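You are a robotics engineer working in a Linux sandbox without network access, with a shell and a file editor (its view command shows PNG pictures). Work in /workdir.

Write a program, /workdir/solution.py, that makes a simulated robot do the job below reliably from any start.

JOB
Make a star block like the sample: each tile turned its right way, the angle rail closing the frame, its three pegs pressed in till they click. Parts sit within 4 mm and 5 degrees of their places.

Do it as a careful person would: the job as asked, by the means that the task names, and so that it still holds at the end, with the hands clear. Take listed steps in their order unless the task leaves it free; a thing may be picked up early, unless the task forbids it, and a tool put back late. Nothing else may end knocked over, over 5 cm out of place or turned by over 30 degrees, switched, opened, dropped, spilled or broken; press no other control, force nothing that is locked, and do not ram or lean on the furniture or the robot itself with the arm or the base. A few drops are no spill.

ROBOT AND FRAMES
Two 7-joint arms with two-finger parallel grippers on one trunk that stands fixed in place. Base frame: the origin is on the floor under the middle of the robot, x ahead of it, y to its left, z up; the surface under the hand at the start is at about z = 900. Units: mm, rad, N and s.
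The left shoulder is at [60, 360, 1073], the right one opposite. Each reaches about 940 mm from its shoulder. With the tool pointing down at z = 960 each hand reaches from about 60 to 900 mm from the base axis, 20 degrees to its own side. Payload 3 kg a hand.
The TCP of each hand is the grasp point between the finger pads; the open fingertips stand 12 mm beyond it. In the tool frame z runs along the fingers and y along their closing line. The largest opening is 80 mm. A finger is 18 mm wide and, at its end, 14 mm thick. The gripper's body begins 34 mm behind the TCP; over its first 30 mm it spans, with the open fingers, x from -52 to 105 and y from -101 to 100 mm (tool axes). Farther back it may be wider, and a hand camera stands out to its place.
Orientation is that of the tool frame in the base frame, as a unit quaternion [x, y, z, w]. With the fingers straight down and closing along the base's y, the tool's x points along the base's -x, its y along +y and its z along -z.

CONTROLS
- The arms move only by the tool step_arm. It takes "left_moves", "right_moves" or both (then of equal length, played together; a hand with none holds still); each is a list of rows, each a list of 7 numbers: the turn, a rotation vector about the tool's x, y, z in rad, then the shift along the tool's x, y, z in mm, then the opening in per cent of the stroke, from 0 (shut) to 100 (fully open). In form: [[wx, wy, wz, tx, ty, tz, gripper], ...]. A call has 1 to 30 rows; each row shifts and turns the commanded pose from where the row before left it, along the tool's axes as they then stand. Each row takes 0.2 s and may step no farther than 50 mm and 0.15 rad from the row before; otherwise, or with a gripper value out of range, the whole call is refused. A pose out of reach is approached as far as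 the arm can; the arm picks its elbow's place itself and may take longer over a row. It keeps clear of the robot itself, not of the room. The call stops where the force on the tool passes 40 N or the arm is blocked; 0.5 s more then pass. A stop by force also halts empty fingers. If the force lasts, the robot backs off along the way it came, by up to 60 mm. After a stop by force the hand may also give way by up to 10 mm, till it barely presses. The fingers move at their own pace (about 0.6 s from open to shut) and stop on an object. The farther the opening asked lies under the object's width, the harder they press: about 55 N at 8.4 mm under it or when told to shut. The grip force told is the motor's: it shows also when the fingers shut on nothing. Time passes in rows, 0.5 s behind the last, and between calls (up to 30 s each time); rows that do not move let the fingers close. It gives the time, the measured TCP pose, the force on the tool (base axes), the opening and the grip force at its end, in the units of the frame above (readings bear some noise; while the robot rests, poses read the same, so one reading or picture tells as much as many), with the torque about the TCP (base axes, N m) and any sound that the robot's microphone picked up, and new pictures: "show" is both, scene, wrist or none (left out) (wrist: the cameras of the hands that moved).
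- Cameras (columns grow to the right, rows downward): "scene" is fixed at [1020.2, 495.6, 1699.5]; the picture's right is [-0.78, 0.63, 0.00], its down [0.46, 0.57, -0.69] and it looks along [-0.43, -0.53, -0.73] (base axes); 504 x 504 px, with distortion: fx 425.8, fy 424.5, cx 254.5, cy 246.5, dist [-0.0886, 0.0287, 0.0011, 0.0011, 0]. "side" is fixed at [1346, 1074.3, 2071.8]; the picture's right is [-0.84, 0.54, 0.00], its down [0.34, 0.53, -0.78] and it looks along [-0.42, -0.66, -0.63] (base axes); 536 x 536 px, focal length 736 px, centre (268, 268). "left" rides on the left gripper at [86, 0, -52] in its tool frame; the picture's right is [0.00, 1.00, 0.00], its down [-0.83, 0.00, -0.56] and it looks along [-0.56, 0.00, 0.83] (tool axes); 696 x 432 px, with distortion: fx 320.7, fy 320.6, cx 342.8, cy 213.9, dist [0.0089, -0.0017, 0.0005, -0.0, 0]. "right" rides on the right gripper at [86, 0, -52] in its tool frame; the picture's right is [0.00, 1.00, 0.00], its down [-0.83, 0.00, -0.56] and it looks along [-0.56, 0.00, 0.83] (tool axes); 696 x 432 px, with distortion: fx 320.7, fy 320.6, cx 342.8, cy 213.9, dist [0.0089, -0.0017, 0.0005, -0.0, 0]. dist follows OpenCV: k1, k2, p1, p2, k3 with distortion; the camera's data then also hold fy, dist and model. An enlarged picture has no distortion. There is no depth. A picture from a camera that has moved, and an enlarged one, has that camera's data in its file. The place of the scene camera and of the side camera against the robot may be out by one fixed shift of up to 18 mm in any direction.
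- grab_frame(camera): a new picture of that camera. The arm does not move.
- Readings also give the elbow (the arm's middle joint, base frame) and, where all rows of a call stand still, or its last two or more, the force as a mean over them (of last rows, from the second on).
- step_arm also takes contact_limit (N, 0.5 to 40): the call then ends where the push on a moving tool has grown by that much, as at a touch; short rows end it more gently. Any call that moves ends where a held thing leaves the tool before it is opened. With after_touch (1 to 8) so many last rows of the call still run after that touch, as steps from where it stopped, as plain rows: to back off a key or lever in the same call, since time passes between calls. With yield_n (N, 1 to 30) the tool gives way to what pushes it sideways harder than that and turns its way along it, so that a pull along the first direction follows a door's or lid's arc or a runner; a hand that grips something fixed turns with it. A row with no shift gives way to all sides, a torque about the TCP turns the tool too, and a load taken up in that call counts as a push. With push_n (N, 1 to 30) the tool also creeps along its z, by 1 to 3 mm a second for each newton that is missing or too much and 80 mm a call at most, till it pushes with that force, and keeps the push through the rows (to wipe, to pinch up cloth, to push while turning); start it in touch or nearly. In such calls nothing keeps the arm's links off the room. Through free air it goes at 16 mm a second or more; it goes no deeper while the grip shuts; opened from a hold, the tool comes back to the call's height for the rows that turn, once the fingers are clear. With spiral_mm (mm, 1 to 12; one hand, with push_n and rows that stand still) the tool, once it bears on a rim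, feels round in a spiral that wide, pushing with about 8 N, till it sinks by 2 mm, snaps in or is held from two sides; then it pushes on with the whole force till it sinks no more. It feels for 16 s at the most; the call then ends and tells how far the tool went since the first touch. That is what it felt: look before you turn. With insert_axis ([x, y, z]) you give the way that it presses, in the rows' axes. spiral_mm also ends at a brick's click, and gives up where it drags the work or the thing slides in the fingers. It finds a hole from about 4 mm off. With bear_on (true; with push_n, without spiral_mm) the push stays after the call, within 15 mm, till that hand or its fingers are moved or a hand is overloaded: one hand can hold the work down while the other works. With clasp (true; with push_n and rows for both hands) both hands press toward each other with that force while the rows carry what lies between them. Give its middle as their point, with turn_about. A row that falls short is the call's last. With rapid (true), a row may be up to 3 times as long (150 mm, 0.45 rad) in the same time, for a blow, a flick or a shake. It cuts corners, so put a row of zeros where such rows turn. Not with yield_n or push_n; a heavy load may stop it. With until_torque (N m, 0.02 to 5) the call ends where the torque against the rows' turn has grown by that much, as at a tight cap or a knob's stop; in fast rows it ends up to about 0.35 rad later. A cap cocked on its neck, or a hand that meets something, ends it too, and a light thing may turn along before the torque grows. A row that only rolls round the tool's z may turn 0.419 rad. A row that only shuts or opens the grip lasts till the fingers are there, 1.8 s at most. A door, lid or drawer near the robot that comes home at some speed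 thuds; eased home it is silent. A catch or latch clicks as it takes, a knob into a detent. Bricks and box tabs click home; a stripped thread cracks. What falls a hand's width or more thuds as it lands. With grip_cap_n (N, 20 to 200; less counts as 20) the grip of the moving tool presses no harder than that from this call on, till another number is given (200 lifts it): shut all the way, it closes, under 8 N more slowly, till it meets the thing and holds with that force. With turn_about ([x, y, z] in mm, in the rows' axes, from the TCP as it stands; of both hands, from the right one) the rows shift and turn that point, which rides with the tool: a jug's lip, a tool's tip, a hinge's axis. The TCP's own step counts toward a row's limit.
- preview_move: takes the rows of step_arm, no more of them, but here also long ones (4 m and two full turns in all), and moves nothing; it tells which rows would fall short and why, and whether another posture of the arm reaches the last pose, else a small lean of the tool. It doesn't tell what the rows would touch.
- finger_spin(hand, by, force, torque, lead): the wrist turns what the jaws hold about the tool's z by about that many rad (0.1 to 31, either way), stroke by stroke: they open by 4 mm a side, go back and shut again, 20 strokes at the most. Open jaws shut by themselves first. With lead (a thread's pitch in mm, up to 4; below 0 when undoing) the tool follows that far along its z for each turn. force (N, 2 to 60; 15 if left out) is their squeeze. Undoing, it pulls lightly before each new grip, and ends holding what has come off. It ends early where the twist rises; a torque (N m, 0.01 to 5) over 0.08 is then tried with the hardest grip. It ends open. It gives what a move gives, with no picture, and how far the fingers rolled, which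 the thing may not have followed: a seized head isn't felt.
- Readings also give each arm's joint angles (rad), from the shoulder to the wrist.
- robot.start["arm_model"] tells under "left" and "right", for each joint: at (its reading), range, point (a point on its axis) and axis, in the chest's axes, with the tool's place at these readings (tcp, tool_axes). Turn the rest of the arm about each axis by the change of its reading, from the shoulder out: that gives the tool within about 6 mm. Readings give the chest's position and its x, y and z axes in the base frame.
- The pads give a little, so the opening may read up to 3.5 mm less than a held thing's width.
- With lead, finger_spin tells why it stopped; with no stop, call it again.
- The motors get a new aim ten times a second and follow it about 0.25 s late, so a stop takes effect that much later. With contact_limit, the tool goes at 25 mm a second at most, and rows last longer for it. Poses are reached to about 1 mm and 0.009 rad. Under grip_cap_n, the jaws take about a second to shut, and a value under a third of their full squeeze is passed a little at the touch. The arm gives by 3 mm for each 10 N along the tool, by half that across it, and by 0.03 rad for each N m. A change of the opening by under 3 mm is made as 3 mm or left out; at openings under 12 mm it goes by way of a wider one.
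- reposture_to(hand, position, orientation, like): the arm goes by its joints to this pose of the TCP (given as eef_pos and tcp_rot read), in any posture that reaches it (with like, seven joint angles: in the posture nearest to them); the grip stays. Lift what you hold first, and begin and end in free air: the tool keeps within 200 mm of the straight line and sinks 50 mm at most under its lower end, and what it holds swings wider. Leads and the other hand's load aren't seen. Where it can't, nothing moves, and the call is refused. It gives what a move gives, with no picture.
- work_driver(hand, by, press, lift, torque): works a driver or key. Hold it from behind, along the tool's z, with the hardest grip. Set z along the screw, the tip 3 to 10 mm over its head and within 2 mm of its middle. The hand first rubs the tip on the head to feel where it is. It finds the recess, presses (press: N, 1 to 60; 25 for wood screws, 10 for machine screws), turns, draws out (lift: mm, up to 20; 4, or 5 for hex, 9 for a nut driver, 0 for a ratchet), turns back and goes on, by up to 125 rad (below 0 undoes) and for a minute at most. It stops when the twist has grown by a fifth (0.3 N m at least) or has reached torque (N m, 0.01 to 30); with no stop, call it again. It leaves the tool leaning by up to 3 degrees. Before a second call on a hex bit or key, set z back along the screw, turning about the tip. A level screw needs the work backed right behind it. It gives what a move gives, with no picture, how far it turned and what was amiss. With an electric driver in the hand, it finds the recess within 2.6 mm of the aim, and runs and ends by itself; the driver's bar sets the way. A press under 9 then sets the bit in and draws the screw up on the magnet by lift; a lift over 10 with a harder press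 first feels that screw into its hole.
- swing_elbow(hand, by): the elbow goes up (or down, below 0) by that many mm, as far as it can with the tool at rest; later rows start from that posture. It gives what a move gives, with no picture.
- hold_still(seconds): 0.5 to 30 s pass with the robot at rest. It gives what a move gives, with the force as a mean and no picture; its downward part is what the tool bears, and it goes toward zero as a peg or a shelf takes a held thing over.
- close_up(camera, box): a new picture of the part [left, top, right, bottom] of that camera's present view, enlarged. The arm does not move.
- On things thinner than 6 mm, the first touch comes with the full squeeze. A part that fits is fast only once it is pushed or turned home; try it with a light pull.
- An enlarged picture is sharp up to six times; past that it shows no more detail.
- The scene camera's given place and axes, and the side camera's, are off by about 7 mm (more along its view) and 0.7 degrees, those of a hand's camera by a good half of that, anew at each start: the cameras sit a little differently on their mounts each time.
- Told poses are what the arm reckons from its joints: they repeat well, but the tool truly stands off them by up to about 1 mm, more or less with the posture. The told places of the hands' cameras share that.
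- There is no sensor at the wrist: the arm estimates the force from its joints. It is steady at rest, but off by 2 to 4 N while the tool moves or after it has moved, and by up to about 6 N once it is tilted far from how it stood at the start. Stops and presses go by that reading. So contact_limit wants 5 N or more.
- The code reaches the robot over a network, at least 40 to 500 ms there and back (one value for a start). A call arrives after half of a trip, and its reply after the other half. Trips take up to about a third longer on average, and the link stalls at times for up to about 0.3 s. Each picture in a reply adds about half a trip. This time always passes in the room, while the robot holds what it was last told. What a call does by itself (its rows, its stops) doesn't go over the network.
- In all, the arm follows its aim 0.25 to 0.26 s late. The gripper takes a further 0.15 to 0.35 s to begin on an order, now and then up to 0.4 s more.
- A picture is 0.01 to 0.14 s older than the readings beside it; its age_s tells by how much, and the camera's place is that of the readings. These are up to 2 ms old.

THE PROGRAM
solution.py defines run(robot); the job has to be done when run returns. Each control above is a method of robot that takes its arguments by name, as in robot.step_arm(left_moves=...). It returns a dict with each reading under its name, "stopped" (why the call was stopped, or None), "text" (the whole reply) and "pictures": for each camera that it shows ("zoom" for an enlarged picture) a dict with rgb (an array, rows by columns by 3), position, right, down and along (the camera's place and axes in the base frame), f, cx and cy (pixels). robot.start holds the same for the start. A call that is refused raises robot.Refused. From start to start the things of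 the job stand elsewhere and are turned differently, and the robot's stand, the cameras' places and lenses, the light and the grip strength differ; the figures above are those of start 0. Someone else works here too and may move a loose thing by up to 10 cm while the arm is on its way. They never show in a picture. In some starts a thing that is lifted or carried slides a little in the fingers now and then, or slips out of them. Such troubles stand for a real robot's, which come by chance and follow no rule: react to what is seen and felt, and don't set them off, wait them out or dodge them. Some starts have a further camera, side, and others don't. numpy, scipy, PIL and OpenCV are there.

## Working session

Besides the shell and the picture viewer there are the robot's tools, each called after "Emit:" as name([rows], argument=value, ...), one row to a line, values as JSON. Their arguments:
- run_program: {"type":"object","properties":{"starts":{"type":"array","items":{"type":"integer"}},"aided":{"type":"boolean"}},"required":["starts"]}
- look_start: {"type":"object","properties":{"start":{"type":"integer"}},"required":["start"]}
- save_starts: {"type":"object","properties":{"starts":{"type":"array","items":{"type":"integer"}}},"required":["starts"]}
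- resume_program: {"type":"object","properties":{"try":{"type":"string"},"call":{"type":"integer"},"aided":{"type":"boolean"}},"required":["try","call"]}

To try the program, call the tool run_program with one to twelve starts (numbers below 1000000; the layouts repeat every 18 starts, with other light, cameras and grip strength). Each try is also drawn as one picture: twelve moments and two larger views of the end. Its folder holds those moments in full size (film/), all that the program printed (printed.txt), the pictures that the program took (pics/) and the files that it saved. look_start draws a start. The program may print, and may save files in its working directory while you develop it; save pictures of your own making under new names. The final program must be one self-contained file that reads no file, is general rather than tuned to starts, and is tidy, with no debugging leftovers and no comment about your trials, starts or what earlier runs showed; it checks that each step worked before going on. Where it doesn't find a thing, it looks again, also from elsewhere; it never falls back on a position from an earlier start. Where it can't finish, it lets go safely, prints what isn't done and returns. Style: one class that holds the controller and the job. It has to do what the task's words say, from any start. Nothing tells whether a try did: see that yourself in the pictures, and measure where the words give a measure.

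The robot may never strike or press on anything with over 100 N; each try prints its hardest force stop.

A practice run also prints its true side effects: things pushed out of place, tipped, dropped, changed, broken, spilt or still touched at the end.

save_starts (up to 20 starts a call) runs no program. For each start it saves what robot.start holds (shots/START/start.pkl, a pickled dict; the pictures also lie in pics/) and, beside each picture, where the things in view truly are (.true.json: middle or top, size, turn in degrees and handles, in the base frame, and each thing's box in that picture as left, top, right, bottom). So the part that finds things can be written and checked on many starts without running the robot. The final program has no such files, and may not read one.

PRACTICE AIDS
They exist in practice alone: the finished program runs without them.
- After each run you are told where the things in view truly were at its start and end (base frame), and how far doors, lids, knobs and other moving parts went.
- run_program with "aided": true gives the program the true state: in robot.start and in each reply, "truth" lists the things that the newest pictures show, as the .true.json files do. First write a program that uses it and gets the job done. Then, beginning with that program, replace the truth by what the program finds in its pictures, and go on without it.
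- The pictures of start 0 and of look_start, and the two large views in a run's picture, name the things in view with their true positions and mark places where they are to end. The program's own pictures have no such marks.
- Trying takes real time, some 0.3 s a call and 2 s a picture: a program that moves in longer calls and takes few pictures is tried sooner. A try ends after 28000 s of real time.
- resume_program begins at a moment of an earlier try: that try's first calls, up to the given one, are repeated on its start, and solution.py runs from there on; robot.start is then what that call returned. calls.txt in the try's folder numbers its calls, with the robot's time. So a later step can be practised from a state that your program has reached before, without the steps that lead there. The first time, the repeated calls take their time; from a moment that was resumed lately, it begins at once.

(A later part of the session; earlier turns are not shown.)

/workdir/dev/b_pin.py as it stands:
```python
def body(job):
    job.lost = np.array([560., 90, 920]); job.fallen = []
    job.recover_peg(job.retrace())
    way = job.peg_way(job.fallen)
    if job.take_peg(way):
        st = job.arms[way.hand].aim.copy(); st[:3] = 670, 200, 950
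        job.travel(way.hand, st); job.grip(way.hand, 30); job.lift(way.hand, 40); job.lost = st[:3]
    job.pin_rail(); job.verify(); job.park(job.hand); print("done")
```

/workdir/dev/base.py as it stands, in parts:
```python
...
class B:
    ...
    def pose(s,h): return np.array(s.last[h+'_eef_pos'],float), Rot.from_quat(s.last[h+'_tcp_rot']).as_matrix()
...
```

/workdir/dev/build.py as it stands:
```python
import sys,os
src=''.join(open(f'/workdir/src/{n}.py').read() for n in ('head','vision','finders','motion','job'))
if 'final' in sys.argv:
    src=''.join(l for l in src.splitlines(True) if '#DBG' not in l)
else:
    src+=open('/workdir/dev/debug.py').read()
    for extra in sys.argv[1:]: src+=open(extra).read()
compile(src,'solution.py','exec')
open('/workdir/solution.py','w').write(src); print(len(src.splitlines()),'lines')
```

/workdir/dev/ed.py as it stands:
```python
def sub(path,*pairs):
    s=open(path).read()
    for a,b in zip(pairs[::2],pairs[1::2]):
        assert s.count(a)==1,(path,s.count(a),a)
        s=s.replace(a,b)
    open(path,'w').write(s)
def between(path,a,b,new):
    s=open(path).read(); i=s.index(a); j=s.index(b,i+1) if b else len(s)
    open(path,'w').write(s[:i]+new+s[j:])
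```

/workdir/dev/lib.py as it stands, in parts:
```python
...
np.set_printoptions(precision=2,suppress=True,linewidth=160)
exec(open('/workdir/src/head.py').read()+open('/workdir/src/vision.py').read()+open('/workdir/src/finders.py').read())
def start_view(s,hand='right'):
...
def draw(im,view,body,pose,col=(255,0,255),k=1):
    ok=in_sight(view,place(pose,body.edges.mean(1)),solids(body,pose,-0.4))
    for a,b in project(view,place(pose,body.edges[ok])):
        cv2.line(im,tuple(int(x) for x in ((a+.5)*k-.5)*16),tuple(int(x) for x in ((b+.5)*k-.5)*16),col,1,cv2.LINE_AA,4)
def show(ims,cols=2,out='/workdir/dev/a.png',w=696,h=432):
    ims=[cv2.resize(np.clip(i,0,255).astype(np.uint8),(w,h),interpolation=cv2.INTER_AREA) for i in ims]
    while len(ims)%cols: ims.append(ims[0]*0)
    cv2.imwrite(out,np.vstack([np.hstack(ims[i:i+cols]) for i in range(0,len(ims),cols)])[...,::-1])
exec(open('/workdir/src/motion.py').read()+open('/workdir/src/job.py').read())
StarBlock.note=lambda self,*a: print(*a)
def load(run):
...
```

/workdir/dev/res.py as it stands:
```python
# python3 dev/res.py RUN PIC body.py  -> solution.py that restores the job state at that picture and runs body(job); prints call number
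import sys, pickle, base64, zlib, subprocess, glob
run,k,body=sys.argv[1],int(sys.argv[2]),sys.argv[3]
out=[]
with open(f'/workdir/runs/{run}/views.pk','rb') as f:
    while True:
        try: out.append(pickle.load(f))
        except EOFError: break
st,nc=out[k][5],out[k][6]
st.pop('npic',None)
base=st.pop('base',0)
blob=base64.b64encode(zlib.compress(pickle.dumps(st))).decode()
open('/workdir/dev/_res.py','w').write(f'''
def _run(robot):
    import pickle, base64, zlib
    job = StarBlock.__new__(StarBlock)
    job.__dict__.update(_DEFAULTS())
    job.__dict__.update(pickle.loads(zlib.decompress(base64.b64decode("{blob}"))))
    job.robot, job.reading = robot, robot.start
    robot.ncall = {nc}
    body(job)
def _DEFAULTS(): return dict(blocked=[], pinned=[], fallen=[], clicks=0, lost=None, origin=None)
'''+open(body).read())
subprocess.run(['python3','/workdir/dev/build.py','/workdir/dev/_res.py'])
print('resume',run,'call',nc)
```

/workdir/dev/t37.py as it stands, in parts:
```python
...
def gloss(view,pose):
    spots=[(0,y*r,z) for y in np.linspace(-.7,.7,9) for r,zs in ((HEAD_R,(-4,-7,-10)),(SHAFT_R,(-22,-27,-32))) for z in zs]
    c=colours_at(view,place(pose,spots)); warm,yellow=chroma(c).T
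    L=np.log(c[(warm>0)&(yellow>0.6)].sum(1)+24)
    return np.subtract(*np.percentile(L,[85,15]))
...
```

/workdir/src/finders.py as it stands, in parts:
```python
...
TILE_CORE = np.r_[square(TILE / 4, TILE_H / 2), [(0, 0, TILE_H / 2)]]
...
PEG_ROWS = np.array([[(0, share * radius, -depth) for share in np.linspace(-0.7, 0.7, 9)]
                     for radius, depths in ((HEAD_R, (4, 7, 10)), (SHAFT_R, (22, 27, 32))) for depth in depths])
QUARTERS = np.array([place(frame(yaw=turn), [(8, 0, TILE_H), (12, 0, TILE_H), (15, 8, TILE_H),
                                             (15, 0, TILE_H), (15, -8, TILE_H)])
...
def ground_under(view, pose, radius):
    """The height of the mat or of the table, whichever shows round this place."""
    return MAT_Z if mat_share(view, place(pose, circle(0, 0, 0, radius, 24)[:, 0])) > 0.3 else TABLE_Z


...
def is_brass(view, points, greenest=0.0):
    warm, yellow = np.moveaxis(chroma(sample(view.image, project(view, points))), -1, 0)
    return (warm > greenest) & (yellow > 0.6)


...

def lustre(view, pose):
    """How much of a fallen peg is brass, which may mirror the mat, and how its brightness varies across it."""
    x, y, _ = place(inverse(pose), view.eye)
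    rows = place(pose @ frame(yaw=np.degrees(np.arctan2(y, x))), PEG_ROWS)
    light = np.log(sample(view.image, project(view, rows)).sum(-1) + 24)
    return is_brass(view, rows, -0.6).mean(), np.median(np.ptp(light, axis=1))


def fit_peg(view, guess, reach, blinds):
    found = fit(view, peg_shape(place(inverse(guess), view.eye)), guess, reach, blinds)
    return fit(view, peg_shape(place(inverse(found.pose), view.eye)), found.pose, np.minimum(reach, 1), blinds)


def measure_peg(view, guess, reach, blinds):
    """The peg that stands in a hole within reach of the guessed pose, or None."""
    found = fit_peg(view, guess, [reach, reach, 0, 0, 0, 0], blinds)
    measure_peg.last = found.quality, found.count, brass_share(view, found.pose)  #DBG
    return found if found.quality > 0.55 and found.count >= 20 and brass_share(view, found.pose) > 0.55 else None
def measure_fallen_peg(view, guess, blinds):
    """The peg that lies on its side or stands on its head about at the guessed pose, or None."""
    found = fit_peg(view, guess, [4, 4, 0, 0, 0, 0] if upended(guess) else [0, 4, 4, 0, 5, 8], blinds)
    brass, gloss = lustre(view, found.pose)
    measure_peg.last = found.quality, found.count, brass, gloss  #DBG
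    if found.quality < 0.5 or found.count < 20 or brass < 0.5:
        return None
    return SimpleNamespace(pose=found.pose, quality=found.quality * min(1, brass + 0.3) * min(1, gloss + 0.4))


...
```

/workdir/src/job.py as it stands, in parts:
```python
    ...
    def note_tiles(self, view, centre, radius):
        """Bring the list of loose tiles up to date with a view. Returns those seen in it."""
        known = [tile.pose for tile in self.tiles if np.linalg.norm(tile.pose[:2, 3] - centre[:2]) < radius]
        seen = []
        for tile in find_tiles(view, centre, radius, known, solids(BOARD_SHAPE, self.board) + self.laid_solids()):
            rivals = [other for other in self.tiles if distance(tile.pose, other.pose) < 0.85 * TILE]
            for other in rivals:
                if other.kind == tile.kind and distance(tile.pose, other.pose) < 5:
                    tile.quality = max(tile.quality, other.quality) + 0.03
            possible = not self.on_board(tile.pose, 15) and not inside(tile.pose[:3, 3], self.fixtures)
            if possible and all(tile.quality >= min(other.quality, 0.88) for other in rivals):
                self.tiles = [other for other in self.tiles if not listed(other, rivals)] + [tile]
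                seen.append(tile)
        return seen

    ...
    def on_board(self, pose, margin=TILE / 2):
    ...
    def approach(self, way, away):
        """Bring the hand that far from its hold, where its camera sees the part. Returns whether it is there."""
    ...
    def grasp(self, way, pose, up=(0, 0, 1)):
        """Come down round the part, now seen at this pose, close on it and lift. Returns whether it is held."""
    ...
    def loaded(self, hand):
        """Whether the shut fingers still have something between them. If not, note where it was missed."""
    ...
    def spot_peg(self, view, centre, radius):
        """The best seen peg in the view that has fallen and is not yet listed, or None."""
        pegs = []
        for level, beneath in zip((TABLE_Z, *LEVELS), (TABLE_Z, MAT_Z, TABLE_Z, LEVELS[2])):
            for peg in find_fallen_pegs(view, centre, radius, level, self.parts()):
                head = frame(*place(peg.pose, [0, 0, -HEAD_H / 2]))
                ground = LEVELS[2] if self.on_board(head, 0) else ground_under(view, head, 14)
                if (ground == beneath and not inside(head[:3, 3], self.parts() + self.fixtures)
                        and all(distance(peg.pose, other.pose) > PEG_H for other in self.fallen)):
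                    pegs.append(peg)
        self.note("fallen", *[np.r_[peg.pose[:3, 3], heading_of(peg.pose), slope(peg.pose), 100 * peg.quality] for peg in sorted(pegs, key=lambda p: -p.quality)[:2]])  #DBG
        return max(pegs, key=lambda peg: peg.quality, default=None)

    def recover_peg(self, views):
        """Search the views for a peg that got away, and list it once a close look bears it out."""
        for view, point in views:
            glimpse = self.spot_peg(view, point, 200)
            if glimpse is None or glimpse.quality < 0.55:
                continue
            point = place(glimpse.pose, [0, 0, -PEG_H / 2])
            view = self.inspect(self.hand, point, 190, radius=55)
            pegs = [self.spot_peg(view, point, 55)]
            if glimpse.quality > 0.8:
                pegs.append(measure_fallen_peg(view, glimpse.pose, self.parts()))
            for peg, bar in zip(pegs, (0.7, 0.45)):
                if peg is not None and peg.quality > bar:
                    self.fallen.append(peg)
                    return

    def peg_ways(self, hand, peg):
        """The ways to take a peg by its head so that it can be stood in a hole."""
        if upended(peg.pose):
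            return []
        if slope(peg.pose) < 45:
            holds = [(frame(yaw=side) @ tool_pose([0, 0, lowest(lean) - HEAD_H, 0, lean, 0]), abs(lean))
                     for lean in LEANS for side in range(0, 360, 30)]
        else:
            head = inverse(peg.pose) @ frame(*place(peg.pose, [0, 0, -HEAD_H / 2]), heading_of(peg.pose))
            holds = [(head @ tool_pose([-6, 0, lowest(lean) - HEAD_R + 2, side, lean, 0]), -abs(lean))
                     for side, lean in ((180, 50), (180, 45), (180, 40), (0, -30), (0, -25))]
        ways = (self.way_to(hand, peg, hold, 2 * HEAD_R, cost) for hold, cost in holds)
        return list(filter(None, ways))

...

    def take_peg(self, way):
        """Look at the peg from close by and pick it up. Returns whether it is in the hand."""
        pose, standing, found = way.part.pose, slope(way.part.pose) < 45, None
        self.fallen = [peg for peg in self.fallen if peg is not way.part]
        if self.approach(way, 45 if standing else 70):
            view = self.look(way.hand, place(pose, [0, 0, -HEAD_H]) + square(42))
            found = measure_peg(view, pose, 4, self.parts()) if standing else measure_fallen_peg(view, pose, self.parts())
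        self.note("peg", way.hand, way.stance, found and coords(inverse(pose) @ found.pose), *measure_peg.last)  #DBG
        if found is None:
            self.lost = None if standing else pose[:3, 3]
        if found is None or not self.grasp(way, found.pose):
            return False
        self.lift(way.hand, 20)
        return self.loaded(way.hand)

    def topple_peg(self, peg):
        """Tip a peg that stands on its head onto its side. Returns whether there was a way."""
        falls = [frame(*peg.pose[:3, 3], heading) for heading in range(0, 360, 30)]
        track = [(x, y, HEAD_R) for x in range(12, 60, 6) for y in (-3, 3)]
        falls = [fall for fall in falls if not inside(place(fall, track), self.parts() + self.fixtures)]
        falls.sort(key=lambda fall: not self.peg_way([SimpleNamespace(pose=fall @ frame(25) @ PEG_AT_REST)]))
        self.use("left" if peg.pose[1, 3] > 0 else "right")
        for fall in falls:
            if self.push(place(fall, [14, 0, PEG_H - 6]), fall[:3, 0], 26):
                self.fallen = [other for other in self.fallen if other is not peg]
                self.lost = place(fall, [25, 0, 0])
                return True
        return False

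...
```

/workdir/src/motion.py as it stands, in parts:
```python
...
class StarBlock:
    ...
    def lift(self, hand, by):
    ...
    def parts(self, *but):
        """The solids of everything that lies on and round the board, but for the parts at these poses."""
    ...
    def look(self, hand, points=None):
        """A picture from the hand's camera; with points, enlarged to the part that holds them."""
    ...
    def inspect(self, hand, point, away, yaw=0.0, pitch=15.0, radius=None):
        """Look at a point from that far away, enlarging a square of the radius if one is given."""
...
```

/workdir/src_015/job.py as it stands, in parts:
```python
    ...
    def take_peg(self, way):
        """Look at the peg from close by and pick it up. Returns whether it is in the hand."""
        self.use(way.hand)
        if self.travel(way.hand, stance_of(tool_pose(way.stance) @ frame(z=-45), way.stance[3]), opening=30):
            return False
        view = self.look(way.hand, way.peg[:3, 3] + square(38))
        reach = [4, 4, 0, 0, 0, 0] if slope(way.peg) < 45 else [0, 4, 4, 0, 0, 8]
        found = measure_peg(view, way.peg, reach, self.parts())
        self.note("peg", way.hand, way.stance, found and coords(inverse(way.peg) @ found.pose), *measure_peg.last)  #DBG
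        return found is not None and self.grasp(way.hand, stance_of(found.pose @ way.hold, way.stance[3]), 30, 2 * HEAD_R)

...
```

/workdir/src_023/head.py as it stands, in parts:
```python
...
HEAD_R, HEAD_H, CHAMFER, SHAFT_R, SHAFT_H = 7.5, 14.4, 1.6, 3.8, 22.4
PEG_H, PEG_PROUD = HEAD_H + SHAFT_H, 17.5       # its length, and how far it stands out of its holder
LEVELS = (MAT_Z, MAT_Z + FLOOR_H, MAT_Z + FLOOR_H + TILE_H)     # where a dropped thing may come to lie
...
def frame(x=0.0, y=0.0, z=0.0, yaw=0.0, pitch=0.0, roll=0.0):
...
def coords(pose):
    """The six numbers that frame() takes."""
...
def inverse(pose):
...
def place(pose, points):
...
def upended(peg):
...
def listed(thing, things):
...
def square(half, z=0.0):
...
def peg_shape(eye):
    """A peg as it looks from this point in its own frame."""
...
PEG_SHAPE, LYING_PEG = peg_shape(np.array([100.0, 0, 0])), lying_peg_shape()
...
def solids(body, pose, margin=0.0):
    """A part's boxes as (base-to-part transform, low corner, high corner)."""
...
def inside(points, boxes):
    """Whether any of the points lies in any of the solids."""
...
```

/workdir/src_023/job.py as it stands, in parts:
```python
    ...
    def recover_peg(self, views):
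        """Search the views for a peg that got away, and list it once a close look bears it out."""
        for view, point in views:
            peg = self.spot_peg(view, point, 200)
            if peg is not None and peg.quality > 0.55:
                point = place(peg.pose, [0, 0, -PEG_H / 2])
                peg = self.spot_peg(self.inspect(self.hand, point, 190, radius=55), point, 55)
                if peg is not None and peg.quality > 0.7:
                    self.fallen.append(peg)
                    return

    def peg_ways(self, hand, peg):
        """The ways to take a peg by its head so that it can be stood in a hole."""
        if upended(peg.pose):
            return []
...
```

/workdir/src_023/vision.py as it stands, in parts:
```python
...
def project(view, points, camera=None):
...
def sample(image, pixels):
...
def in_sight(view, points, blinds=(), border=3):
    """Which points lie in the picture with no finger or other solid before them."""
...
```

```bash
cd /workdir && grep -v "fallen $" runs/026_start9/log.txt | cut -c1-150 | head -60
```

```text
  860 p0 c491 fallen [552.5 104.4 907.5 104.5 88.2 89.8] [609.6 -17.1 903.0 -180.0 180.0 86.2]
  867 p1 c493 fallen [553.0 104.6 907.5 103.7 85.2 83.3] [549.5 104.6 924.6 103.6 80.9 57.1]
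  880 p2 c496 peg left [552.8 105.7 916.2 -76.3 50.0 0.0] [-0.0 0.6 -0.5 -0.0 -5.1 1.2] 0.86 57 1.00 1.23
  883 p2 c498 STOP left stopped in row 2 (left hand): the force on the tool changed by as much [552.2 105.3 916.2 -75.1 55.1 -0.0] [-0.5 -0.1 3.2 -0.3
  883 p2 c498   grasp 33.00 True 33.10 0.00
  889 p3 c502 fallen [552.2 104.8 907.3 104.5 88.5 94.4] [551.1 103.7 924.4 103.2 89.3 83.3]
  895 p4 c504 fallen [552.6 105.3 907.4 104.6 88.8 86.3] [549.3 105.7 924.5 104.6 84.9 59.5]
  901 p5 c506 peg left [552.3 106.5 916.5 -75.4 50.0 -0.0] [0.0 0.2 0.5 -0.0 -0.2 0.6] 0.88 58 1.00 1.29
  906 p5 c509   grasp 33.00 False 13.30 48.20
  914 p5 c513 STOP left stopped in row 7 (left hand): the force on the tool changed by as much [630.5 -206.0 958.8 -60.4 -38.8 0.0] [0.1 -0.1 9.5 -0.0
  919 p6 c518 STOP left stopped in row 6 (left hand): the force on the tool changed by as much [620.7 -205.9 954.3 -60.4 -38.8 0.0] [-0.7 0.2 12.7 -0.
  919 p6 c518   lower [-0.7 0.2 -1.3 -0.4 -0.1 -0.7] [0.2 1.1 -2.3]
  925 p6 c520 STOP left stopped in row 3 (left hand): it sank and bears again, or is held from [620.0 -205.7 967.0 -60.9 -38.9 -0.7] [0.0 0.0 -13.5 0.
  925 p6 c520   spiral [-0.7 0.2 -14.8 0.2 -0.6 -0.6] stopped in row 3 (left hand): it sank and bears again, or is held from two sides; the commanded 
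  931 p7 c525   stands 11.00 0.64 41 1.00
      c528 SOUND ['heard: snap']
  947 p7 c528   press right [625.0 -214.0 957.7 0.0 0.0 0.0] 1 -0.30 [-7.7 -5.0 24.4]
  956 p9 c533 fallen [816.0 -436.6 907.5 -168.2 91.9 76.1] [813.4 -451.0 907.4 109.4 90.0 64.3]
  965 p10 c535 fallen [797.8 -421.6 907.5 -159.4 89.4 50.8] [792.6 -418.2 917.0 -180.0 180.0 50.0]
  972 p11 c537 fallen [609.9 -17.0 903.0 -180.0 180.0 94.4] [728.8 -127.0 939.9 176.1 88.4 31.6]
  977 p12 c539 fallen [610.2 -16.6 903.0 -180.0 180.0 69.1]
  985 p12 c542   push [610.3 -16.6 946.1 90.0 0.0 0.0] False [0.1 -0.1 -0.4 -0.2 -0.3 -0.2] [-1.1 -0.3 -1.0]
  991 p13 c545 fallen [621.7 -14.3 910.8 10.1 93.7 88.0] [659.4 -10.2 908.0 -175.9 80.8 65.9]
  999 p14 c547 fallen [621.7 -14.7 910.5 10.6 89.0 83.5] [646.1 -9.5 903.0 -180.0 180.0 51.7]
  999 p14 c547 fetch right [639.8 -11.3 917.0 100.6 0.0 0.0] [500.7 -149.6 914.0 100.6 0.1 0.0]
 1008 p15 c549 peg right [639.8 -11.3 917.0 100.6 0.0 0.0] None 0.93 13 0.50 0.46
 1012 p16 c551 fallen [621.5 -14.7 910.5 8.4 93.7 78.0] [603.8 -16.9 910.6 2.8 96.2 42.7]
 1021 p17 c553 fallen [622.0 -14.6 910.5 10.6 88.2 81.7] [658.3 -11.7 910.5 -170.3 92.2 60.1]
 1035 p19 c557 fallen [804.9 -437.3 900.0 -180.0 180.0 60.8] [800.0 -422.3 907.0 -47.0 87.2 50.1]
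 1042 p20 c559 fallen [797.3 -423.5 907.5 -161.8 91.2 56.6] [782.8 -428.4 907.5 27.0 84.2 42.5]
 1048 p21 c561 fallen [621.6 -15.0 910.5 10.5 92.6 90.0] [657.1 -4.3 910.5 -168.3 84.3 74.2]
 1058 p22 c563 fallen [622.0 -14.7 910.5 10.7 88.8 90.8] [649.5 -9.1 903.0 -180.0 180.0 59.6]
 1058 p22 c563 fetch right [640.1 -11.3 916.9 100.7 0.0 0.0] [500.6 -149.6 914.0 100.7 -0.1 0.2]
 1067 p23 c565 peg right [640.1 -11.3 916.9 100.7 0.0 0.0] None 0.93 13 0.48 0.41
 1071 p24 c567 fallen [622.0 -14.6 910.4 9.4 95.6 80.0] [647.6 -5.0 903.0 -180.0 180.0 59.6]
 1079 p25 c569 fallen [621.9 -14.6 910.5 10.8 89.5 81.3] [603.4 -17.1 910.6 9.7 94.9 24.7]
 1090 p27 c573 fallen
 1096 p28 c575 fallen [621.2 -14.1 910.5 12.4 95.8 72.9] [656.2 -15.5 910.4 168.8 85.4 59.5]
 1104 p29 c577 fallen [621.7 -14.2 909.2 10.7 89.2 97.0] [657.9 -11.3 910.3 -170.1 91.5 56.5]
 1104 p29 c577 fetch right [639.8 -10.8 916.5 100.7 5.0 0.0] [500.7 -149.7 914.7 100.7 4.7 -0.2]
 1112 p30 c579 peg right [639.8 -10.8 916.5 100.7 5.0 0.0] [0.0 0.4 0.9 -0.0 -0.1 2.7] 0.85 23 0.78 0.40
 1117 p30 c582   grasp 54.80 False 36.10 47.80
 1126 p30 c587   down [0.1 -0.2 -0.0 0.1 -0.1 -0.1] [-1.0 -0.5 -2.2]
 1133 p31 c591 fallen [482.1 -154.1 907.5 8.1 86.8 94.0] [482.9 -152.3 924.5 8.0 86.7 94.0]
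 1140 p32 c593 fallen [482.9 -154.0 907.5 8.2 90.2 80.7] [487.1 -150.2 917.0 -180.0 180.0 46.9]
 1149 p33 c595 peg right [484.0 -153.8 916.9 188.2 50.0 0.0] [-0.0 -0.4 0.7 -0.0 0.1 0.0] 0.80 53 1.00 0.41
 1153 p33 c598   grasp 33.00 False 13.50 48.20
 1158 p33 c601 STOP right stopped in row 11 (right hand): the held thing left the tool; the comm [621.2 -60.6 978.6 59.7 -40.2 -0.0] [-90.8 -61.7 18.4
 1159 p33 c602 SLIP [530.4 -122.3 997.0 143.7 19.0 -0.1]
 1159 p33 c602 SLIP [530.4 -122.3 997.0 143.7 19.0 -0.1]
 1164 p34 c604   stands 11.00 0.23 14 0.00
 1164 p34 c604   stands 15.00 0.16 9 0.00
 1164 p34 c604   stands 19.00 0.16 9 0.00
 1164 p34 c604   stands 22.40 0.44 22 0.00
 1167 p35 c606   stands 11.00 0.32 19 0.00
 1167 p35 c606   stands 15.00 0.34 20 0.00
 1167 p35 c606   stands 19.00 0.38 22 0.00
 1167 p35 c606   stands 22.40 0.27 13 0.00
 1170 p36 c608 fallen [521.3 -123.7 907.5 -30.2 89.3 88.9] [517.6 -125.3 924.5 -28.6 95.7 73.8]
 1176 p37 c610 fallen [521.5 -123.8 907.5 -28.5 90.4 81.2]
```

```bash
cd /workdir && cat > dev/t66.py <<'E'
exec(open('/workdir/dev/lib.py').read())
import multiprocessing as mp
S=[('026_start9',[0,1,3,4,9,11,12,13,14,16,17,20,21,22,28,29,31,32,36,37]),('025_start9',[13,14,18,22]),('023_start1',[129,130,133,137,139,146,147,149]),('023_start4',[100,101]),('022_start5',[94,104,141]),('022_start12',[108,110]),('024_start111',[86,87]),('024_start108',[83,84])]
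def one(a):
    run,k=a
    v,j=load(run)(k); j.fallen=[]; d=v.camera[:3,2]; pt=v.eye+d*(917-v.eye[2])/d[2]
    out=[]; j.note=lambda *a: out.extend(a[1:])
    j.spot_peg(v,pt,200 if v.focal[0]<900 else 55)
    return f"{run[:3]}_{run[9:]} {k} "+' | '.join(' '.join('%.0f'%x for x in o[[0,1,2,5]]) for o in out)
with mp.Pool(2) as p: res=p.map(one,[(r,k) for r,ks in S for k in ks])
open(sys.argv[1],'w').write('\n'.join(res)+'\n')
E
python3 dev/t66.py /tmp/a.txt
cat > /tmp/e.py <<'E'
exec(open('/workdir/dev/ed.py').read())
sub('/workdir/src/finders.py','[0, 4, 4, 0, 5, 8]','[0, 4, 4, 0, 0, 8]')
sub('/workdir/src/job.py',
'''                if (ground == beneath and not inside(head[:3, 3], self.parts() + self.fixtures)
''','''                if (ground == beneath and in_sight(view, head[:3, 3], self.fixtures) and not inside(head[:3, 3], self.parts())
''',
'''and not inside(tile.pose[:3, 3], self.fixtures)''','''and in_sight(view, place(tile.pose, TILE_CORE), self.fixtures).any()''')
E
python3 /tmp/e.py; python3 dev/t66.py /tmp/b.txt; paste -d'#' /tmp/a.txt /tmp/b.txt | awk -F'#' '{printf "%-60s %s\n",$1,$2}'
```

```text
026_9 0 610 -17 903 88 | 551 106 924 83                      026_9 0 610 -17 903 88 | 551 106 925 78
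026_9 1 553 105 908 83 | 549 105 925 57                      026_9 1 553 105 907 80 | 549 106 925 53
026_9 3 552 105 907 94 | 552 104 924 84                      026_9 3 552 105 908 93 | 552 104 925 86
026_9 4 553 105 907 86 | 549 106 924 63                      026_9 4 553 105 908 86 | 549 106 924 55
026_9 9 804 -433 900 60 | 820 -439 907 46                    026_9 9 801 -223 941 35 | 706 -131 941 31
026_9 11 610 -17 903 94 | 726 -124 933 25                    026_9 11 610 -17 903 94 | 726 -124 933 25
026_9 12 610 -17 903 67 | 626 -15 912 34                     026_9 12 610 -17 903 67
026_9 13 622 -14 911 88 | 659 -11 908 67                     026_9 13 622 -15 911 86 | 657 -4 910 59
026_9 14 622 -15 911 83 | 645 -7 903 47                      026_9 14 622 -15 911 84 | 658 -12 910 51
026_9 16 621 -15 911 78 | 737 -136 940 43                    026_9 16 621 -15 911 74 | 636 -12 910 45
026_9 17 622 -15 911 82 | 638 -11 903 55                     026_9 17 622 -15 911 82 | 638 -11 903 55
026_9 20 789 -427 900 51                                     026_9 20 
026_9 21 622 -15 911 90 | 657 -4 910 74                      026_9 21 621 -15 911 76 | 656 -4 910 70
026_9 22 622 -15 911 83 | 645 -10 903 55                     026_9 22 622 -15 911 91 | 645 -10 903 55
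026_9 28 621 -14 911 75 | 656 -15 910 59                     026_9 28 621 -14 911 65 | 654 -16 910 56
026_9 29 621 -14 911 89 | 658 -11 910 57                     026_9 29 621 -14 911 92 | 658 -11 910 56
026_9 31 482 -154 908 94 | 483 -152 925 94                   026_9 31 482 -154 908 94 | 483 -152 925 92
026_9 32 483 -154 908 81                                     026_9 32 483 -154 908 82 | 499 -152 908 29
026_9 36 521 -124 908 89 | 517 -124 925 71                   026_9 36 521 -124 908 89 | 517 -125 925 70
026_9 37 522 -124 908 81                                     026_9 37 521 -124 908 77
025_9 13 621 -16 910 87 | 657 -14 910 70                     025_9 13 621 -16 911 83 | 657 -15 910 70
025_9 14 622 -15 910 72 | 659 -12 910 54                     025_9 14 621 -15 910 75 | 658 -12 910 54
025_9 18 621 -15 911 66 | 645 -10 903 53                     025_9 18 621 -15 911 67 | 645 -10 903 53
025_9 22 621 -16 910 70 | 654 -17 910 67                     025_9 22 655 -17 910 63 | 621 -16 911 60
023_1 129 456 -145 907 92 | 453 -135 924 84                  023_1 129 456 -145 907 88 | 454 -134 925 63
023_1 130 457 -144 908 55                                    023_1 130 457 -144 908 56
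023_1 133 457 -144 908 59 | 431 -151 900 59                  023_1 133 457 -144 908 60 | 431 -151 900 59
023_1 137 734 -434 908 44                                    023_1 137 
023_1 139 457 -144 908 73 | 456 -155 925 73                  023_1 139 457 -144 908 73 | 456 -155 925 70
023_1 146 954 195 910 57 | 985 209 907 41                    023_1 146 954 195 911 62 | 967 209 907 40
023_1 147                                                    023_1 147 
023_1 149 458 -144 908 90 | 456 -151 924 78                  023_1 149 458 -144 908 84 | 456 -151 925 82
023_4 100 632 114 911 98 | 621 77 911 67                     023_4 100 632 114 911 90 | 621 77 911 66
023_4 101 632 114 911 88 | 623 78 910 62                     023_4 101 632 114 911 88 | 617 88 903 38
022_5 94 634 166 910 87 | 620 198 903 63                     022_5 94 635 165 910 90 | 620 198 903 63
022_5 104 811 -131 940 93 | 828 -168 941 66                  022_5 104 811 -133 940 82 | 806 -115 941 41
022_5 141 808 -121 941 90 | 817 -137 941 56                  022_5 141 808 -121 941 88 | 826 -159 940 57
022_12 108 619 -479 910 76 | 684 -268 940 26                 022_12 108 619 -479 911 69 | 631 -514 910 60
022_12 110 618 -479 910 81 | 713 -285 940 59                 022_12 110 619 -479 910 70 | 614 -462 911 56
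024_111 86 674 -211 940 74 | 578 -98 903 64                  024_111 86 674 -212 940 67 | 578 -98 903 64
024_111 87 575 -92 910 80 | 601 -121 908 77                  024_111 87 600 -121 910 70 | 575 -92 911 65
024_108 83 589 -59 907 91 | 592 -49 924 86                   024_108 83 589 -59 908 91 | 592 -49 925 81
024_108 84 590 -57 908 88 | 589 -57 925 58                   024_108 84 590 -57 908 91 | 589 -57 924 58
```

```bash
cd /workdir && cat > dev/t67.py <<'E'
exec(open('/workdir/dev/lib.py').read())
def u8(v): return np.ascontiguousarray(np.clip(v.image,0,255).astype(np.uint8))
StarBlock.note=lambda self,*a: None
ims=[]
for run,k,pt in (('024_start111',86,(585,-105)),('024_start111',87,(585,-105)),('025_start9',22,(640,-12)),('023_start1',133,(445,-148)),('022_start12',108,(622,-495)),('026_start9',12,(610,-17)),('024_start111',86,(674,-211)),('023_start1',146,(954,195))):
    v,j=load(run)(k); j.fallen=[]; pt=np.r_[pt,910.]
    p=j.spot_peg(v,pt,45); c=project(v,pt); K=max(1,int(round(9*np.linalg.norm(v.eye-pt)/v.focal[0])))
    im=cv2.resize(u8(v),None,fx=K,fy=K,interpolation=cv2.INTER_CUBIC)
    if p: draw(im,v,peg_shape(place(inverse(p.pose),v.eye)),p.pose,k=K)
    im=np.pad(im,((400,400),(400,400),(0,0))); x,y=(c*K).astype(int)+400; ims.append(im[y-330:y+330,x-330:x+330])
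show(ims,4,w=350,h=350)
E
python3 dev/t67.py
```

```text
(no output)
```

View /workdir/dev/a.png

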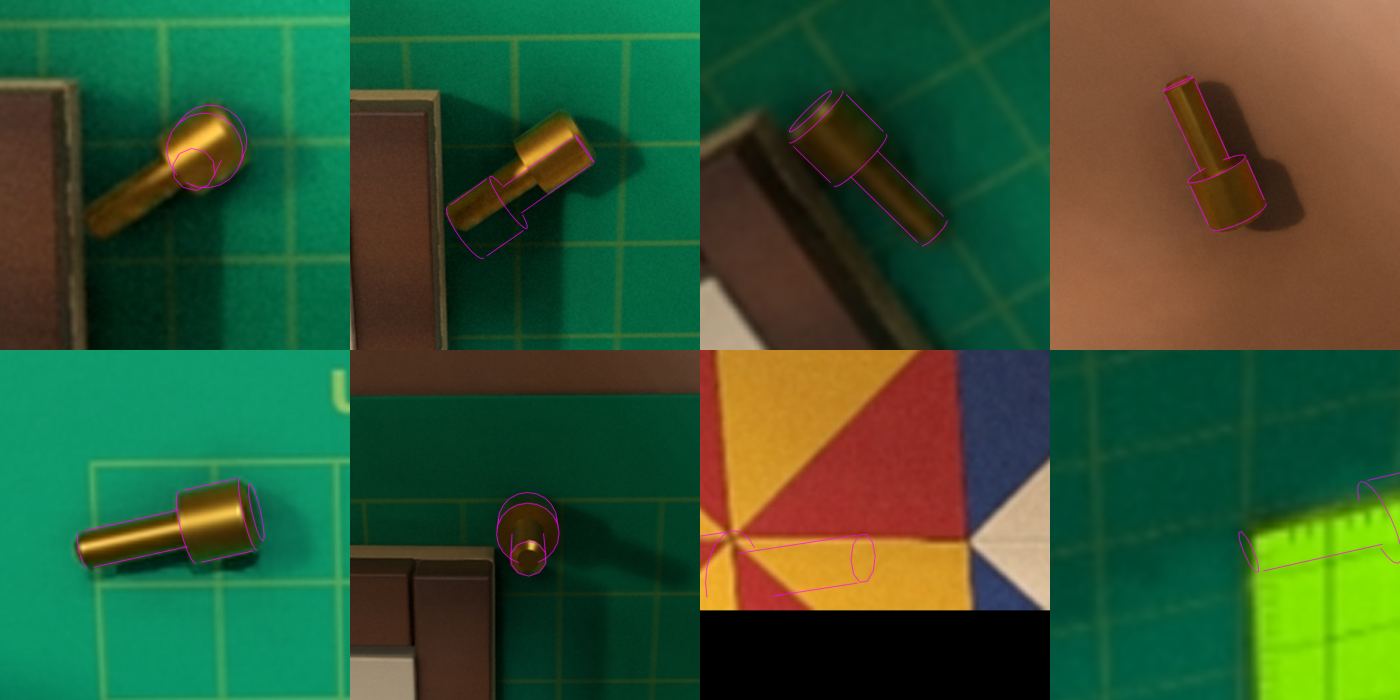

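```bash
cd /workdir && cat > dev/t68.py <<'E'
exec(open('/workdir/dev/lib.py').read())
import multiprocessing as mp
A=(552.5,105,907.5);U=(610,-17,903);W=(621.6,-14.8,910.5)
S=[('026_start9',{0:[A,U],1:[A],3:[A,U],4:[A],9:[],11:[U],12:[U],13:[W],14:[W],16:[W],17:[W],21:[W],22:[W],28:[W],29:[W],31:[(482.5,-154,907.5)],32:[(482.5,-154,907.5)],36:[(521.4,-123.8,907.5)],37:[(521.4,-123.8,907.5)]}),
('025_start9',{k:[W] for k in (13,14,18,22)}),('023_start1',{**{k:[(457,-144,907.5)] for k in (129,130,133,139,149)},137:[],146:[],147:[]}),('023_start4',{k:[(632,114,910.5)] for k in (100,101)}),
('022_start5',{94:[(634.5,165.5,910.5)],104:[(810.6,-131.5,940.5)],141:[(808.2,-121,940.5)]}),('022_start12',{k:[(619,-478.7,910.5)] for k in (108,110)}),('024_start111',{k:[(575,-92,910.5)] for k in (86,87)}),('024_start108',{k:[(589.5,-58,907.5)] for k in (83,84)})]
FL=np.array([[(0,s*(r+2.5),-d) for s in (1,-1)] for r,ds in ((HEAD_R,(3,7,11)),(SHAFT_R,(19,24,29,34))) for d in ds])
def feats(view,pose):
    x,y,_=place(inverse(pose),view.eye); f=pose@frame(yaw=np.degrees(np.arctan2(y,x)))
    b=place(f,FL); clear=in_sight(view,2*b-view.eye,solids(PEG_SHAPE,pose,1.5))
    return (is_brass(view,b,-0.6)&clear).sum()/max(clear.sum(),1)
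def one(a):
    run,k,tr=a
    v,j=load(run)(k); j.fallen=[]; d=v.camera[:3,2]; pt=v.eye+d*(917-v.eye[2])/d[2]
    rec=[]; global measure_fallen_peg
    orig=measure_fallen_peg
    def m(view,guess,blinds):
        r=orig(view,guess,blinds)
        if r is not None:
            head=frame(*place(r.pose,[0,0,-HEAD_H/2])); lev=r.pose[2,3]-(0 if upended(r.pose) else HEAD_R)
            ground=LEVELS[2] if j.on_board(head,0) else ground_under(view,head,14)
            if (abs(ground-lev)<1.2 or (ground==900 and abs(lev-917)<1.2)) and in_sight(view,head[:3,3],j.fixtures) and not inside(head[:3,3],j.parts()):
                dist=min([np.linalg.norm(r.pose[:3,3]-t) for t in tr]+[99])
                rec.append((run,k,dist,*measure_peg.last,feats(view,r.pose),*r.pose[:3,3]))
        return r
    measure_fallen_peg=m; j.note=lambda *a: None
    j.spot_peg(v,pt,200 if v.focal[0]<900 else 55); measure_fallen_peg=orig
    return rec
with mp.Pool(2) as p: res=p.map(one,[(r,k,t) for r,ks in S for k,t in ks.items()])
pickle.dump(res,open('/tmp/peg.pk','wb'))
E
python3 dev/t68.py; cat > dev/t69.py <<'E'
import pickle,numpy as np
res=pickle.load(open('/tmp/peg.pk','rb'))
def run(f,show=False):
    out=[]
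    for rec in res:
        if not rec: continue
        t=[r for r in rec if r[2]<3.5]; o=[r for r in rec if r[2]>7]
        bt=max(t,key=f,default=None); bo=max(o,key=f,default=None)
        out.append((f(bt) if bt else np.nan,f(bo) if bo else 0))
        if show: print(rec[0][0][2:],rec[0][1],*['%3.0f'%(100*x) for x in ((f(bt),bt[3],*bt[5:8]) if bt else [0]*5)],'|',*['%3.0f'%(100*x) for x in ((f(bo),bo[3],*bo[5:8]) if bo else [])], bo and round(bo[10]))
    out=np.array(out); print('true pct',np.nanpercentile(out[:,0],[0,10,50]).round(2),'false',np.percentile(out[:,1],[50,80,100]).round(2),'wrong',np.sum(out[:,1]>=out[:,0]))
run(lambda r:r[3]*min(1,r[5]+.3)*min(1,r[6]+.4))
run(lambda r:r[3]*min(1,r[5]+.15-.7*r[7])*min(1,r[6]+.5),True)
E
python3 dev/t69.py
```

```text
true pct [0.56 0.63 0.83] false [0.59 0.7  0.92] wrong 3
6_start9 0  88  88  96  62   0 |  66  81  67 153   0 925
6_start9 1  80  80 100 113   0 |  53  53 100 128   0 925
6_start9 3  93  93  89 136   0 |  86  86  89 138   0 925
6_start9 4  82  86  80 160   0 |  55  55  89 164   0 924
6_start9 9   0   0   0   0   0 |  39  52  89  28  10 933
6_start9 11  94  94  98  64   0 |  30  51  96   9   0 933
6_start9 12  75  77 100  47   0 | None
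6_start9 13  86  86 100  68   0 |  58  58 100  54   0 903
6_start9 14  86  86 100  57   0 |  59  59 100  60   0 903
6_start9 16  74  74 100  75   0 |  36  56  50  60   0 910
6_start9 17  83  83 100  58   0 |  55  55  89  65   0 903
6_start9 21  76  76 100  71   0 |  54  70  78  63  21 910
6_start9 22  91  91 100  60   0 |  54  55  83  62   0 903
6_start9 28  72  73 100  50   0 |  41  63  50  56   0 911
6_start9 29  92  92 100  65   0 |  50  50  93  68   0 903
6_start9 31  94  94 100 131   0 |  92  92 100 132   0 925
6_start9 32  91  92 100  49   0 |  50  50 100  53   0 900
6_start9 36  89  89  91 149   0 |  70  70  87 141   0 925
6_start9 37  77  77  94 165   0 |  43  50  94 128  33 900
5_start9 13  88  88 100  54   0 |  55  67  81  67  21 910
5_start9 14  84  92 100  41   0 |  50  50 100  53   0 903
5_start9 18  75  80 100  43   0 |  54  55 100  47   0 903
5_start9 22  67  70 100  45   0 |  46  69  83  38  33 903
3_start1 129  88  88  96 110   0 |  63  63  96 108   0 925
3_start1 130  64  79 100  31   0 |  38  50 100  26  14 900
3_start1 133  69  84 100  31   0 |  51  60  70  59   0 900
3_start1 139  81  88 100  43   0 |  79  84 100  44   0 925
3_start1 149  84  84 100  68   0 |  82  82 100  66   0 925
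3_start1 146   0   0   0   0   0 |  38  80 100  10  50 907
3_start4 100  90  90  89 153   0 |  49  61 100  90  50 903
3_start4 101  88  88 100 126   0 |  48  51 100  83  29 903
2_start5 94  90  90  94 154   0 |  66  67  96 154  17 911
2_start5 104  81  82  83 155   0 |  61  68  74 158   0 933
2_start5 141  88  88  96 136   0 |  70  70  93 128   8 940
2_start12 108  69  69 100 148   0 |  49  60  81 149  21 910
2_start12 110  70  70 100 143   0 |  64  64 100 140   0 903
4_start111 86  59  59 100  89   0 |  64  64 100 113   0 903
4_start111 87  65  65 100  82   0 |  53  53 100  83  14 903
4_start108 83  91  91  89 172   0 |  81  81  93 176   0 925
4_start108 84  91  91  94 152   0 |  58  58  98 135   0 924
true pct [0.59 0.68 0.84] false [0.54 0.66 0.92] wrong 1
```

```bash
cd /workdir && cat > /tmp/e.py <<'E'
exec(open('/workdir/dev/ed.py').read())
between('/workdir/src/finders.py','def lustre(','def fit_peg(','''def lustre(view, pose):
    """The shares of brass, which may mirror the mat, on a fallen peg and beside it, and its gloss."""
    x, y, _ = place(inverse(pose), view.eye)
    facing = pose @ frame(yaw=np.degrees(np.arctan2(y, x)))
    rows, flanks = place(facing, PEG_ROWS), place(facing, PEG_FLANKS)
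    beside = in_sight(view, 2 * flanks - view.eye, solids(PEG_SHAPE, pose, 1.5))
    spill = np.sum(is_brass(view, flanks, -0.6) & beside) / max(beside.sum(), 1)
    light = np.log(sample(view.image, project(view, rows)).sum(-1) + 24)
    return is_brass(view, rows, -0.6).mean(), spill, np.median(np.ptp(light, axis=1))


''')
sub('/workdir/src/finders.py',
'''    brass, gloss = lustre(view, found.pose)
''','''    brass, spill, gloss = lustre(view, found.pose)
''',
'''    return SimpleNamespace(pose=found.pose, quality=found.quality * min(1, brass + 0.3) * min(1, gloss + 0.4))
''','''    likeness = min(1, brass - 0.7 * spill + 0.15) * min(1, gloss + 0.5)
    return SimpleNamespace(pose=found.pose, quality=found.quality * likeness)
''',
'''QUARTERS = np.array(''','''PEG_FLANKS = np.array([[(0, side * (radius + 2.5), -depth) for side in (1, -1)]
                       for radius, depths in ((HEAD_R, (3, 7, 11)), (SHAFT_R, (19, 24, 29, 34))) for depth in depths])
QUARTERS = np.array(''')
between('/workdir/src/job.py','            glimpse = self.spot_peg(view, point, 200)','    def peg_ways(','''            peg = self.spot_peg(view, point, 200)
            if peg is not None and peg.quality > 0.5:
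                point = place(peg.pose, [0, 0, -PEG_H / 2])
                closer = (self.inspect(self.hand, point, 190, yaw, radius=55) for yaw in (0, 90))
                pegs = filter(None, (self.spot_peg(view, point, 55) for view in closer))
                peg = next((peg for peg in pegs if peg.quality > 0.6), None)
                if peg is not None:
                    self.fallen.append(peg)
                    return

''')
between('/workdir/src/job.py','    def take_peg(','    def topple_peg(','''    def take_peg(self, way):
        """Look at the peg from close by and pick it up. Returns whether it is in the hand."""
        peg, fallen = way.part, listed(way.part, self.fallen)
        self.fallen = [other for other in self.fallen if other is not peg]
        if not self.approach(way, 70 if fallen else 45):
            return False
        view = self.look(way.hand, place(peg.pose, [0, 0, -HEAD_H]) + square(42))
        if fallen:
            found = measure_fallen_peg(view, peg.pose, self.parts()) or peg     # the board may hide it from here
        else:
            found = measure_peg(view, peg.pose, 4, self.parts())
        self.note("peg", way.hand, way.stance, found and coords(inverse(peg.pose) @ found.pose), *measure_peg.last)  #DBG
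        if found is None or not self.grasp(way, found.pose):
            return False
        self.lift(way.hand, 20)
        return self.loaded(way.hand)

''')
E
python3 /tmp/e.py; grep -n "in_sight(view, head" -B3 -A3 src/job.py; python3 dev/t66.py /tmp/b.txt; head -50 /tmp/b.txt | awk '{printf "%s;  ", $0; if (NR%3==0) print ""}'
```

```text
661-            for peg in find_fallen_pegs(view, centre, radius, level, self.parts()):
662-                head = frame(*place(peg.pose, [0, 0, -HEAD_H / 2]))
663-                ground = LEVELS[2] if self.on_board(head, 0) else ground_under(view, head, 14)
664:                if (ground == beneath and in_sight(view, head[:3, 3], self.fixtures) and not inside(head[:3, 3], self.parts())
665-                        and all(distance(peg.pose, other.pose) > PEG_H for other in self.fallen)):
666-                    pegs.append(peg)
667-        self.note("fallen", *[np.r_[peg.pose[:3, 3], heading_of(peg.pose), slope(peg.pose), 100 * peg.quality] for peg in sorted(pegs, key=lambda p: -p.quality)[:2]])  #DBG
026_9 0 610 -17 903 88 | 551 106 925 66;  026_9 1 553 105 907 80 | 549 106 925 53;  026_9 3 552 105 908 93 | 552 104 925 86;  
026_9 4 553 105 908 82 | 549 106 924 55;  026_9 9 767 -216 933 39 | 706 -131 941 25;  026_9 11 610 -17 903 94 | 726 -124 933 30;  
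026_9 12 610 -17 903 75;  026_9 13 622 -15 911 86 | 672 -5 910 49;  026_9 14 622 -15 911 86 | 645 -7 903 43;  
026_9 16 621 -15 911 74 | 636 -12 910 36;  026_9 17 622 -15 911 83 | 638 -11 903 55;  026_9 20 ;  
026_9 21 621 -15 911 76 | 656 -4 910 54;  026_9 22 622 -15 911 91 | 645 -10 903 54;  026_9 28 621 -14 911 72 | 634 -7 911 41;  
026_9 29 621 -14 911 92 | 636 -11 903 50;  026_9 31 482 -154 908 94 | 483 -152 925 92;  026_9 32 483 -154 908 91 | 499 -152 908 27;  
026_9 36 521 -124 908 89 | 517 -125 925 70;  026_9 37 521 -124 908 77;  025_9 13 621 -16 911 88 | 657 -14 910 55;  
025_9 14 621 -15 910 84 | 658 -12 910 44;  025_9 18 621 -15 911 75 | 645 -10 903 52;  025_9 22 621 -16 911 67 | 635 -8 911 42;  
023_1 129 456 -145 907 88 | 454 -134 925 63;  023_1 130 457 -144 908 64;  023_1 133 457 -144 908 69 | 431 -151 900 51;  
023_1 137 ;  023_1 139 457 -144 908 81 | 456 -155 925 79;  023_1 146 981 205 910 40 | 967 209 907 38;  
023_1 147 ;  023_1 149 458 -144 908 84 | 456 -151 925 82;  023_4 100 632 114 911 90 | 620 88 903 44;  
023_4 101 632 114 911 88 | 617 88 903 38;  022_5 94 635 165 910 90 | 619 192 900 55;  022_5 104 811 -133 940 81 | 781 -84 933 31;  
022_5 141 808 -120 940 85 | 826 -159 940 40;  022_12 108 619 -479 911 69 | 626 -515 910 49;  022_12 110 619 -479 910 70 | 627 -502 903 43;  
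024_111 86 578 -98 903 64 | 625 -193 933 45;  024_111 87 575 -92 911 65 | 584 -104 910 46;  024_108 83 589 -59 908 91 | 592 -49 925 81;  
024_108 84 590 -57 908 91 | 589 -57 924 58;  
```

```bash
cd /workdir && python3 dev/res.py 022_start9 105 dev/b_pin.py
```

```text
2101 lines
resume 022_start9 call 489
```

Emit:
resume_program(try="022_start9", call=489)

```text
start 9: the program ran to its end; ended at 867 s after 4 calls; force stops 0; side effects: none; picture: runs/027_start9/film.png
truly, at the start (base frame, mm): tile board middle [715.0, -125.0, 917.0], turned -90.0 degrees; plain tile middle [527.0, -350.0, 908.0], turned -86.0 degrees; triangle tile middle [527.0, -72.0, 908.0], turned 80.0 degrees; triangle tile middle [844.0, 55.0, 911.0], turned 4.0 degrees; plain tile middle [524.0, 94.0, 908.0], turned -171.0 degrees; triangle tile middle [844.0, -346.0, 911.0], turned -90.0 degrees; triangle tile middle [696.0, 55.0, 911.0], turned 2.0 degrees; triangle tile middle [770.0, 55.0, 911.0], turned 91.0 degrees; triangle tile middle [519.0, 13.0, 908.0], turned -116.0 degrees; triangle tile middle [500.0, -149.0, 908.0], turned -11.0 degrees; triangle tile middle [622.0, -346.0, 911.0], turned -178.0 degrees; triangle tile middle [532.0, -287.0, 908.0], turned -89.0 degrees; triangle tile middle [508.0, 155.0, 908.0], turned -178.0 degrees; plain tile middle [696.0, -346.0, 911.0], turned 175.0 degrees; triangle tile middle [511.0, -215.0, 908.0], turned -180.0 degrees; triangle tile middle [770.0, -346.0, 911.0], turned -180.0 degrees
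truly, at the end (base frame, mm): tile board middle [715.0, -124.0, 917.0], turned -90.0 degrees; plain tile middle [776.0, -184.0, 925.0], turned -90.0 degrees; triangle tile middle [776.0, -103.0, 925.0], turned 90.0 degrees; triangle tile middle [655.0, -143.0, 925.0], turned -90.0 degrees; plain tile middle [656.0, -63.0, 925.0], turned 180.0 degrees; triangle tile middle [696.0, -184.0, 925.0], turned 90.0 degrees; triangle tile middle [696.0, -103.0, 925.0], turned 0.0 degrees; triangle tile middle [696.0, -144.0, 925.0], turned 90.0 degrees; triangle tile middle [736.0, -63.0, 925.0], turned -90.0 degrees; triangle tile middle [736.0, -183.0, 925.0], turned 0.0 degrees; triangle tile middle [736.0, -143.0, 925.0], turned 180.0 degrees; triangle tile middle [736.0, -103.0, 925.0], turned -90.0 degrees; triangle tile middle [696.0, -63.0, 925.0], turned 180.0 degrees; plain tile middle [656.0, -184.0, 925.0], turned -90.0 degrees; triangle tile middle [776.0, -144.0, 925.0], turned -180.0 degrees; triangle tile middle [655.0, -103.0, 925.0], turned 0.0 degrees
Traceback (most recent call last):
  File "solution.py", line 2081, in run
    try: _run(_Count(robot))
         ~~~~^^^^^^^^^^^^^^^
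  File "solution.py", line 2092, in _run
    body(job)
    ~~~~^^^^^
  File "solution.py", line 2098, in body
    if job.take_peg(way):
       ~~~~~~~~~~~~^^^^^
  File "solution.py", line 1815, in take_peg
    peg, fallen = way.part, listed(way.part, self.fallen)
                  ^^^^^^^^
AttributeError: 'NoneType' object has no attribute 'part'

cpu 7
```

```bash
cd /workdir && grep -v "fallen $\|stands\|force on the tool ch\|it sank" runs/027_start9/log.txt | cut -c1-140 | head -50
```

```text
  860 p0 c491 fallen [609.6 -17.1 903.0 -180.0 180.0 86.2] [552.5 104.5 907.5 104.4 89.0 77.2]
  867 p1 c493 fallen [610.2 -16.6 903.0 -180.0 180.0 83.3]
```

```bash
cd /workdir && sed -i 's/^    job.recover_peg(job.retrace())/    job.recover_peg(job.retrace()); job.lost = np.array([560., 90, 920]); job.recover_peg(job.retrace())/' dev/b_pin.py && python3 dev/res.py 022_start9 105 dev/b_pin.py
```

```text
2101 lines
resume 022_start9 call 489
```

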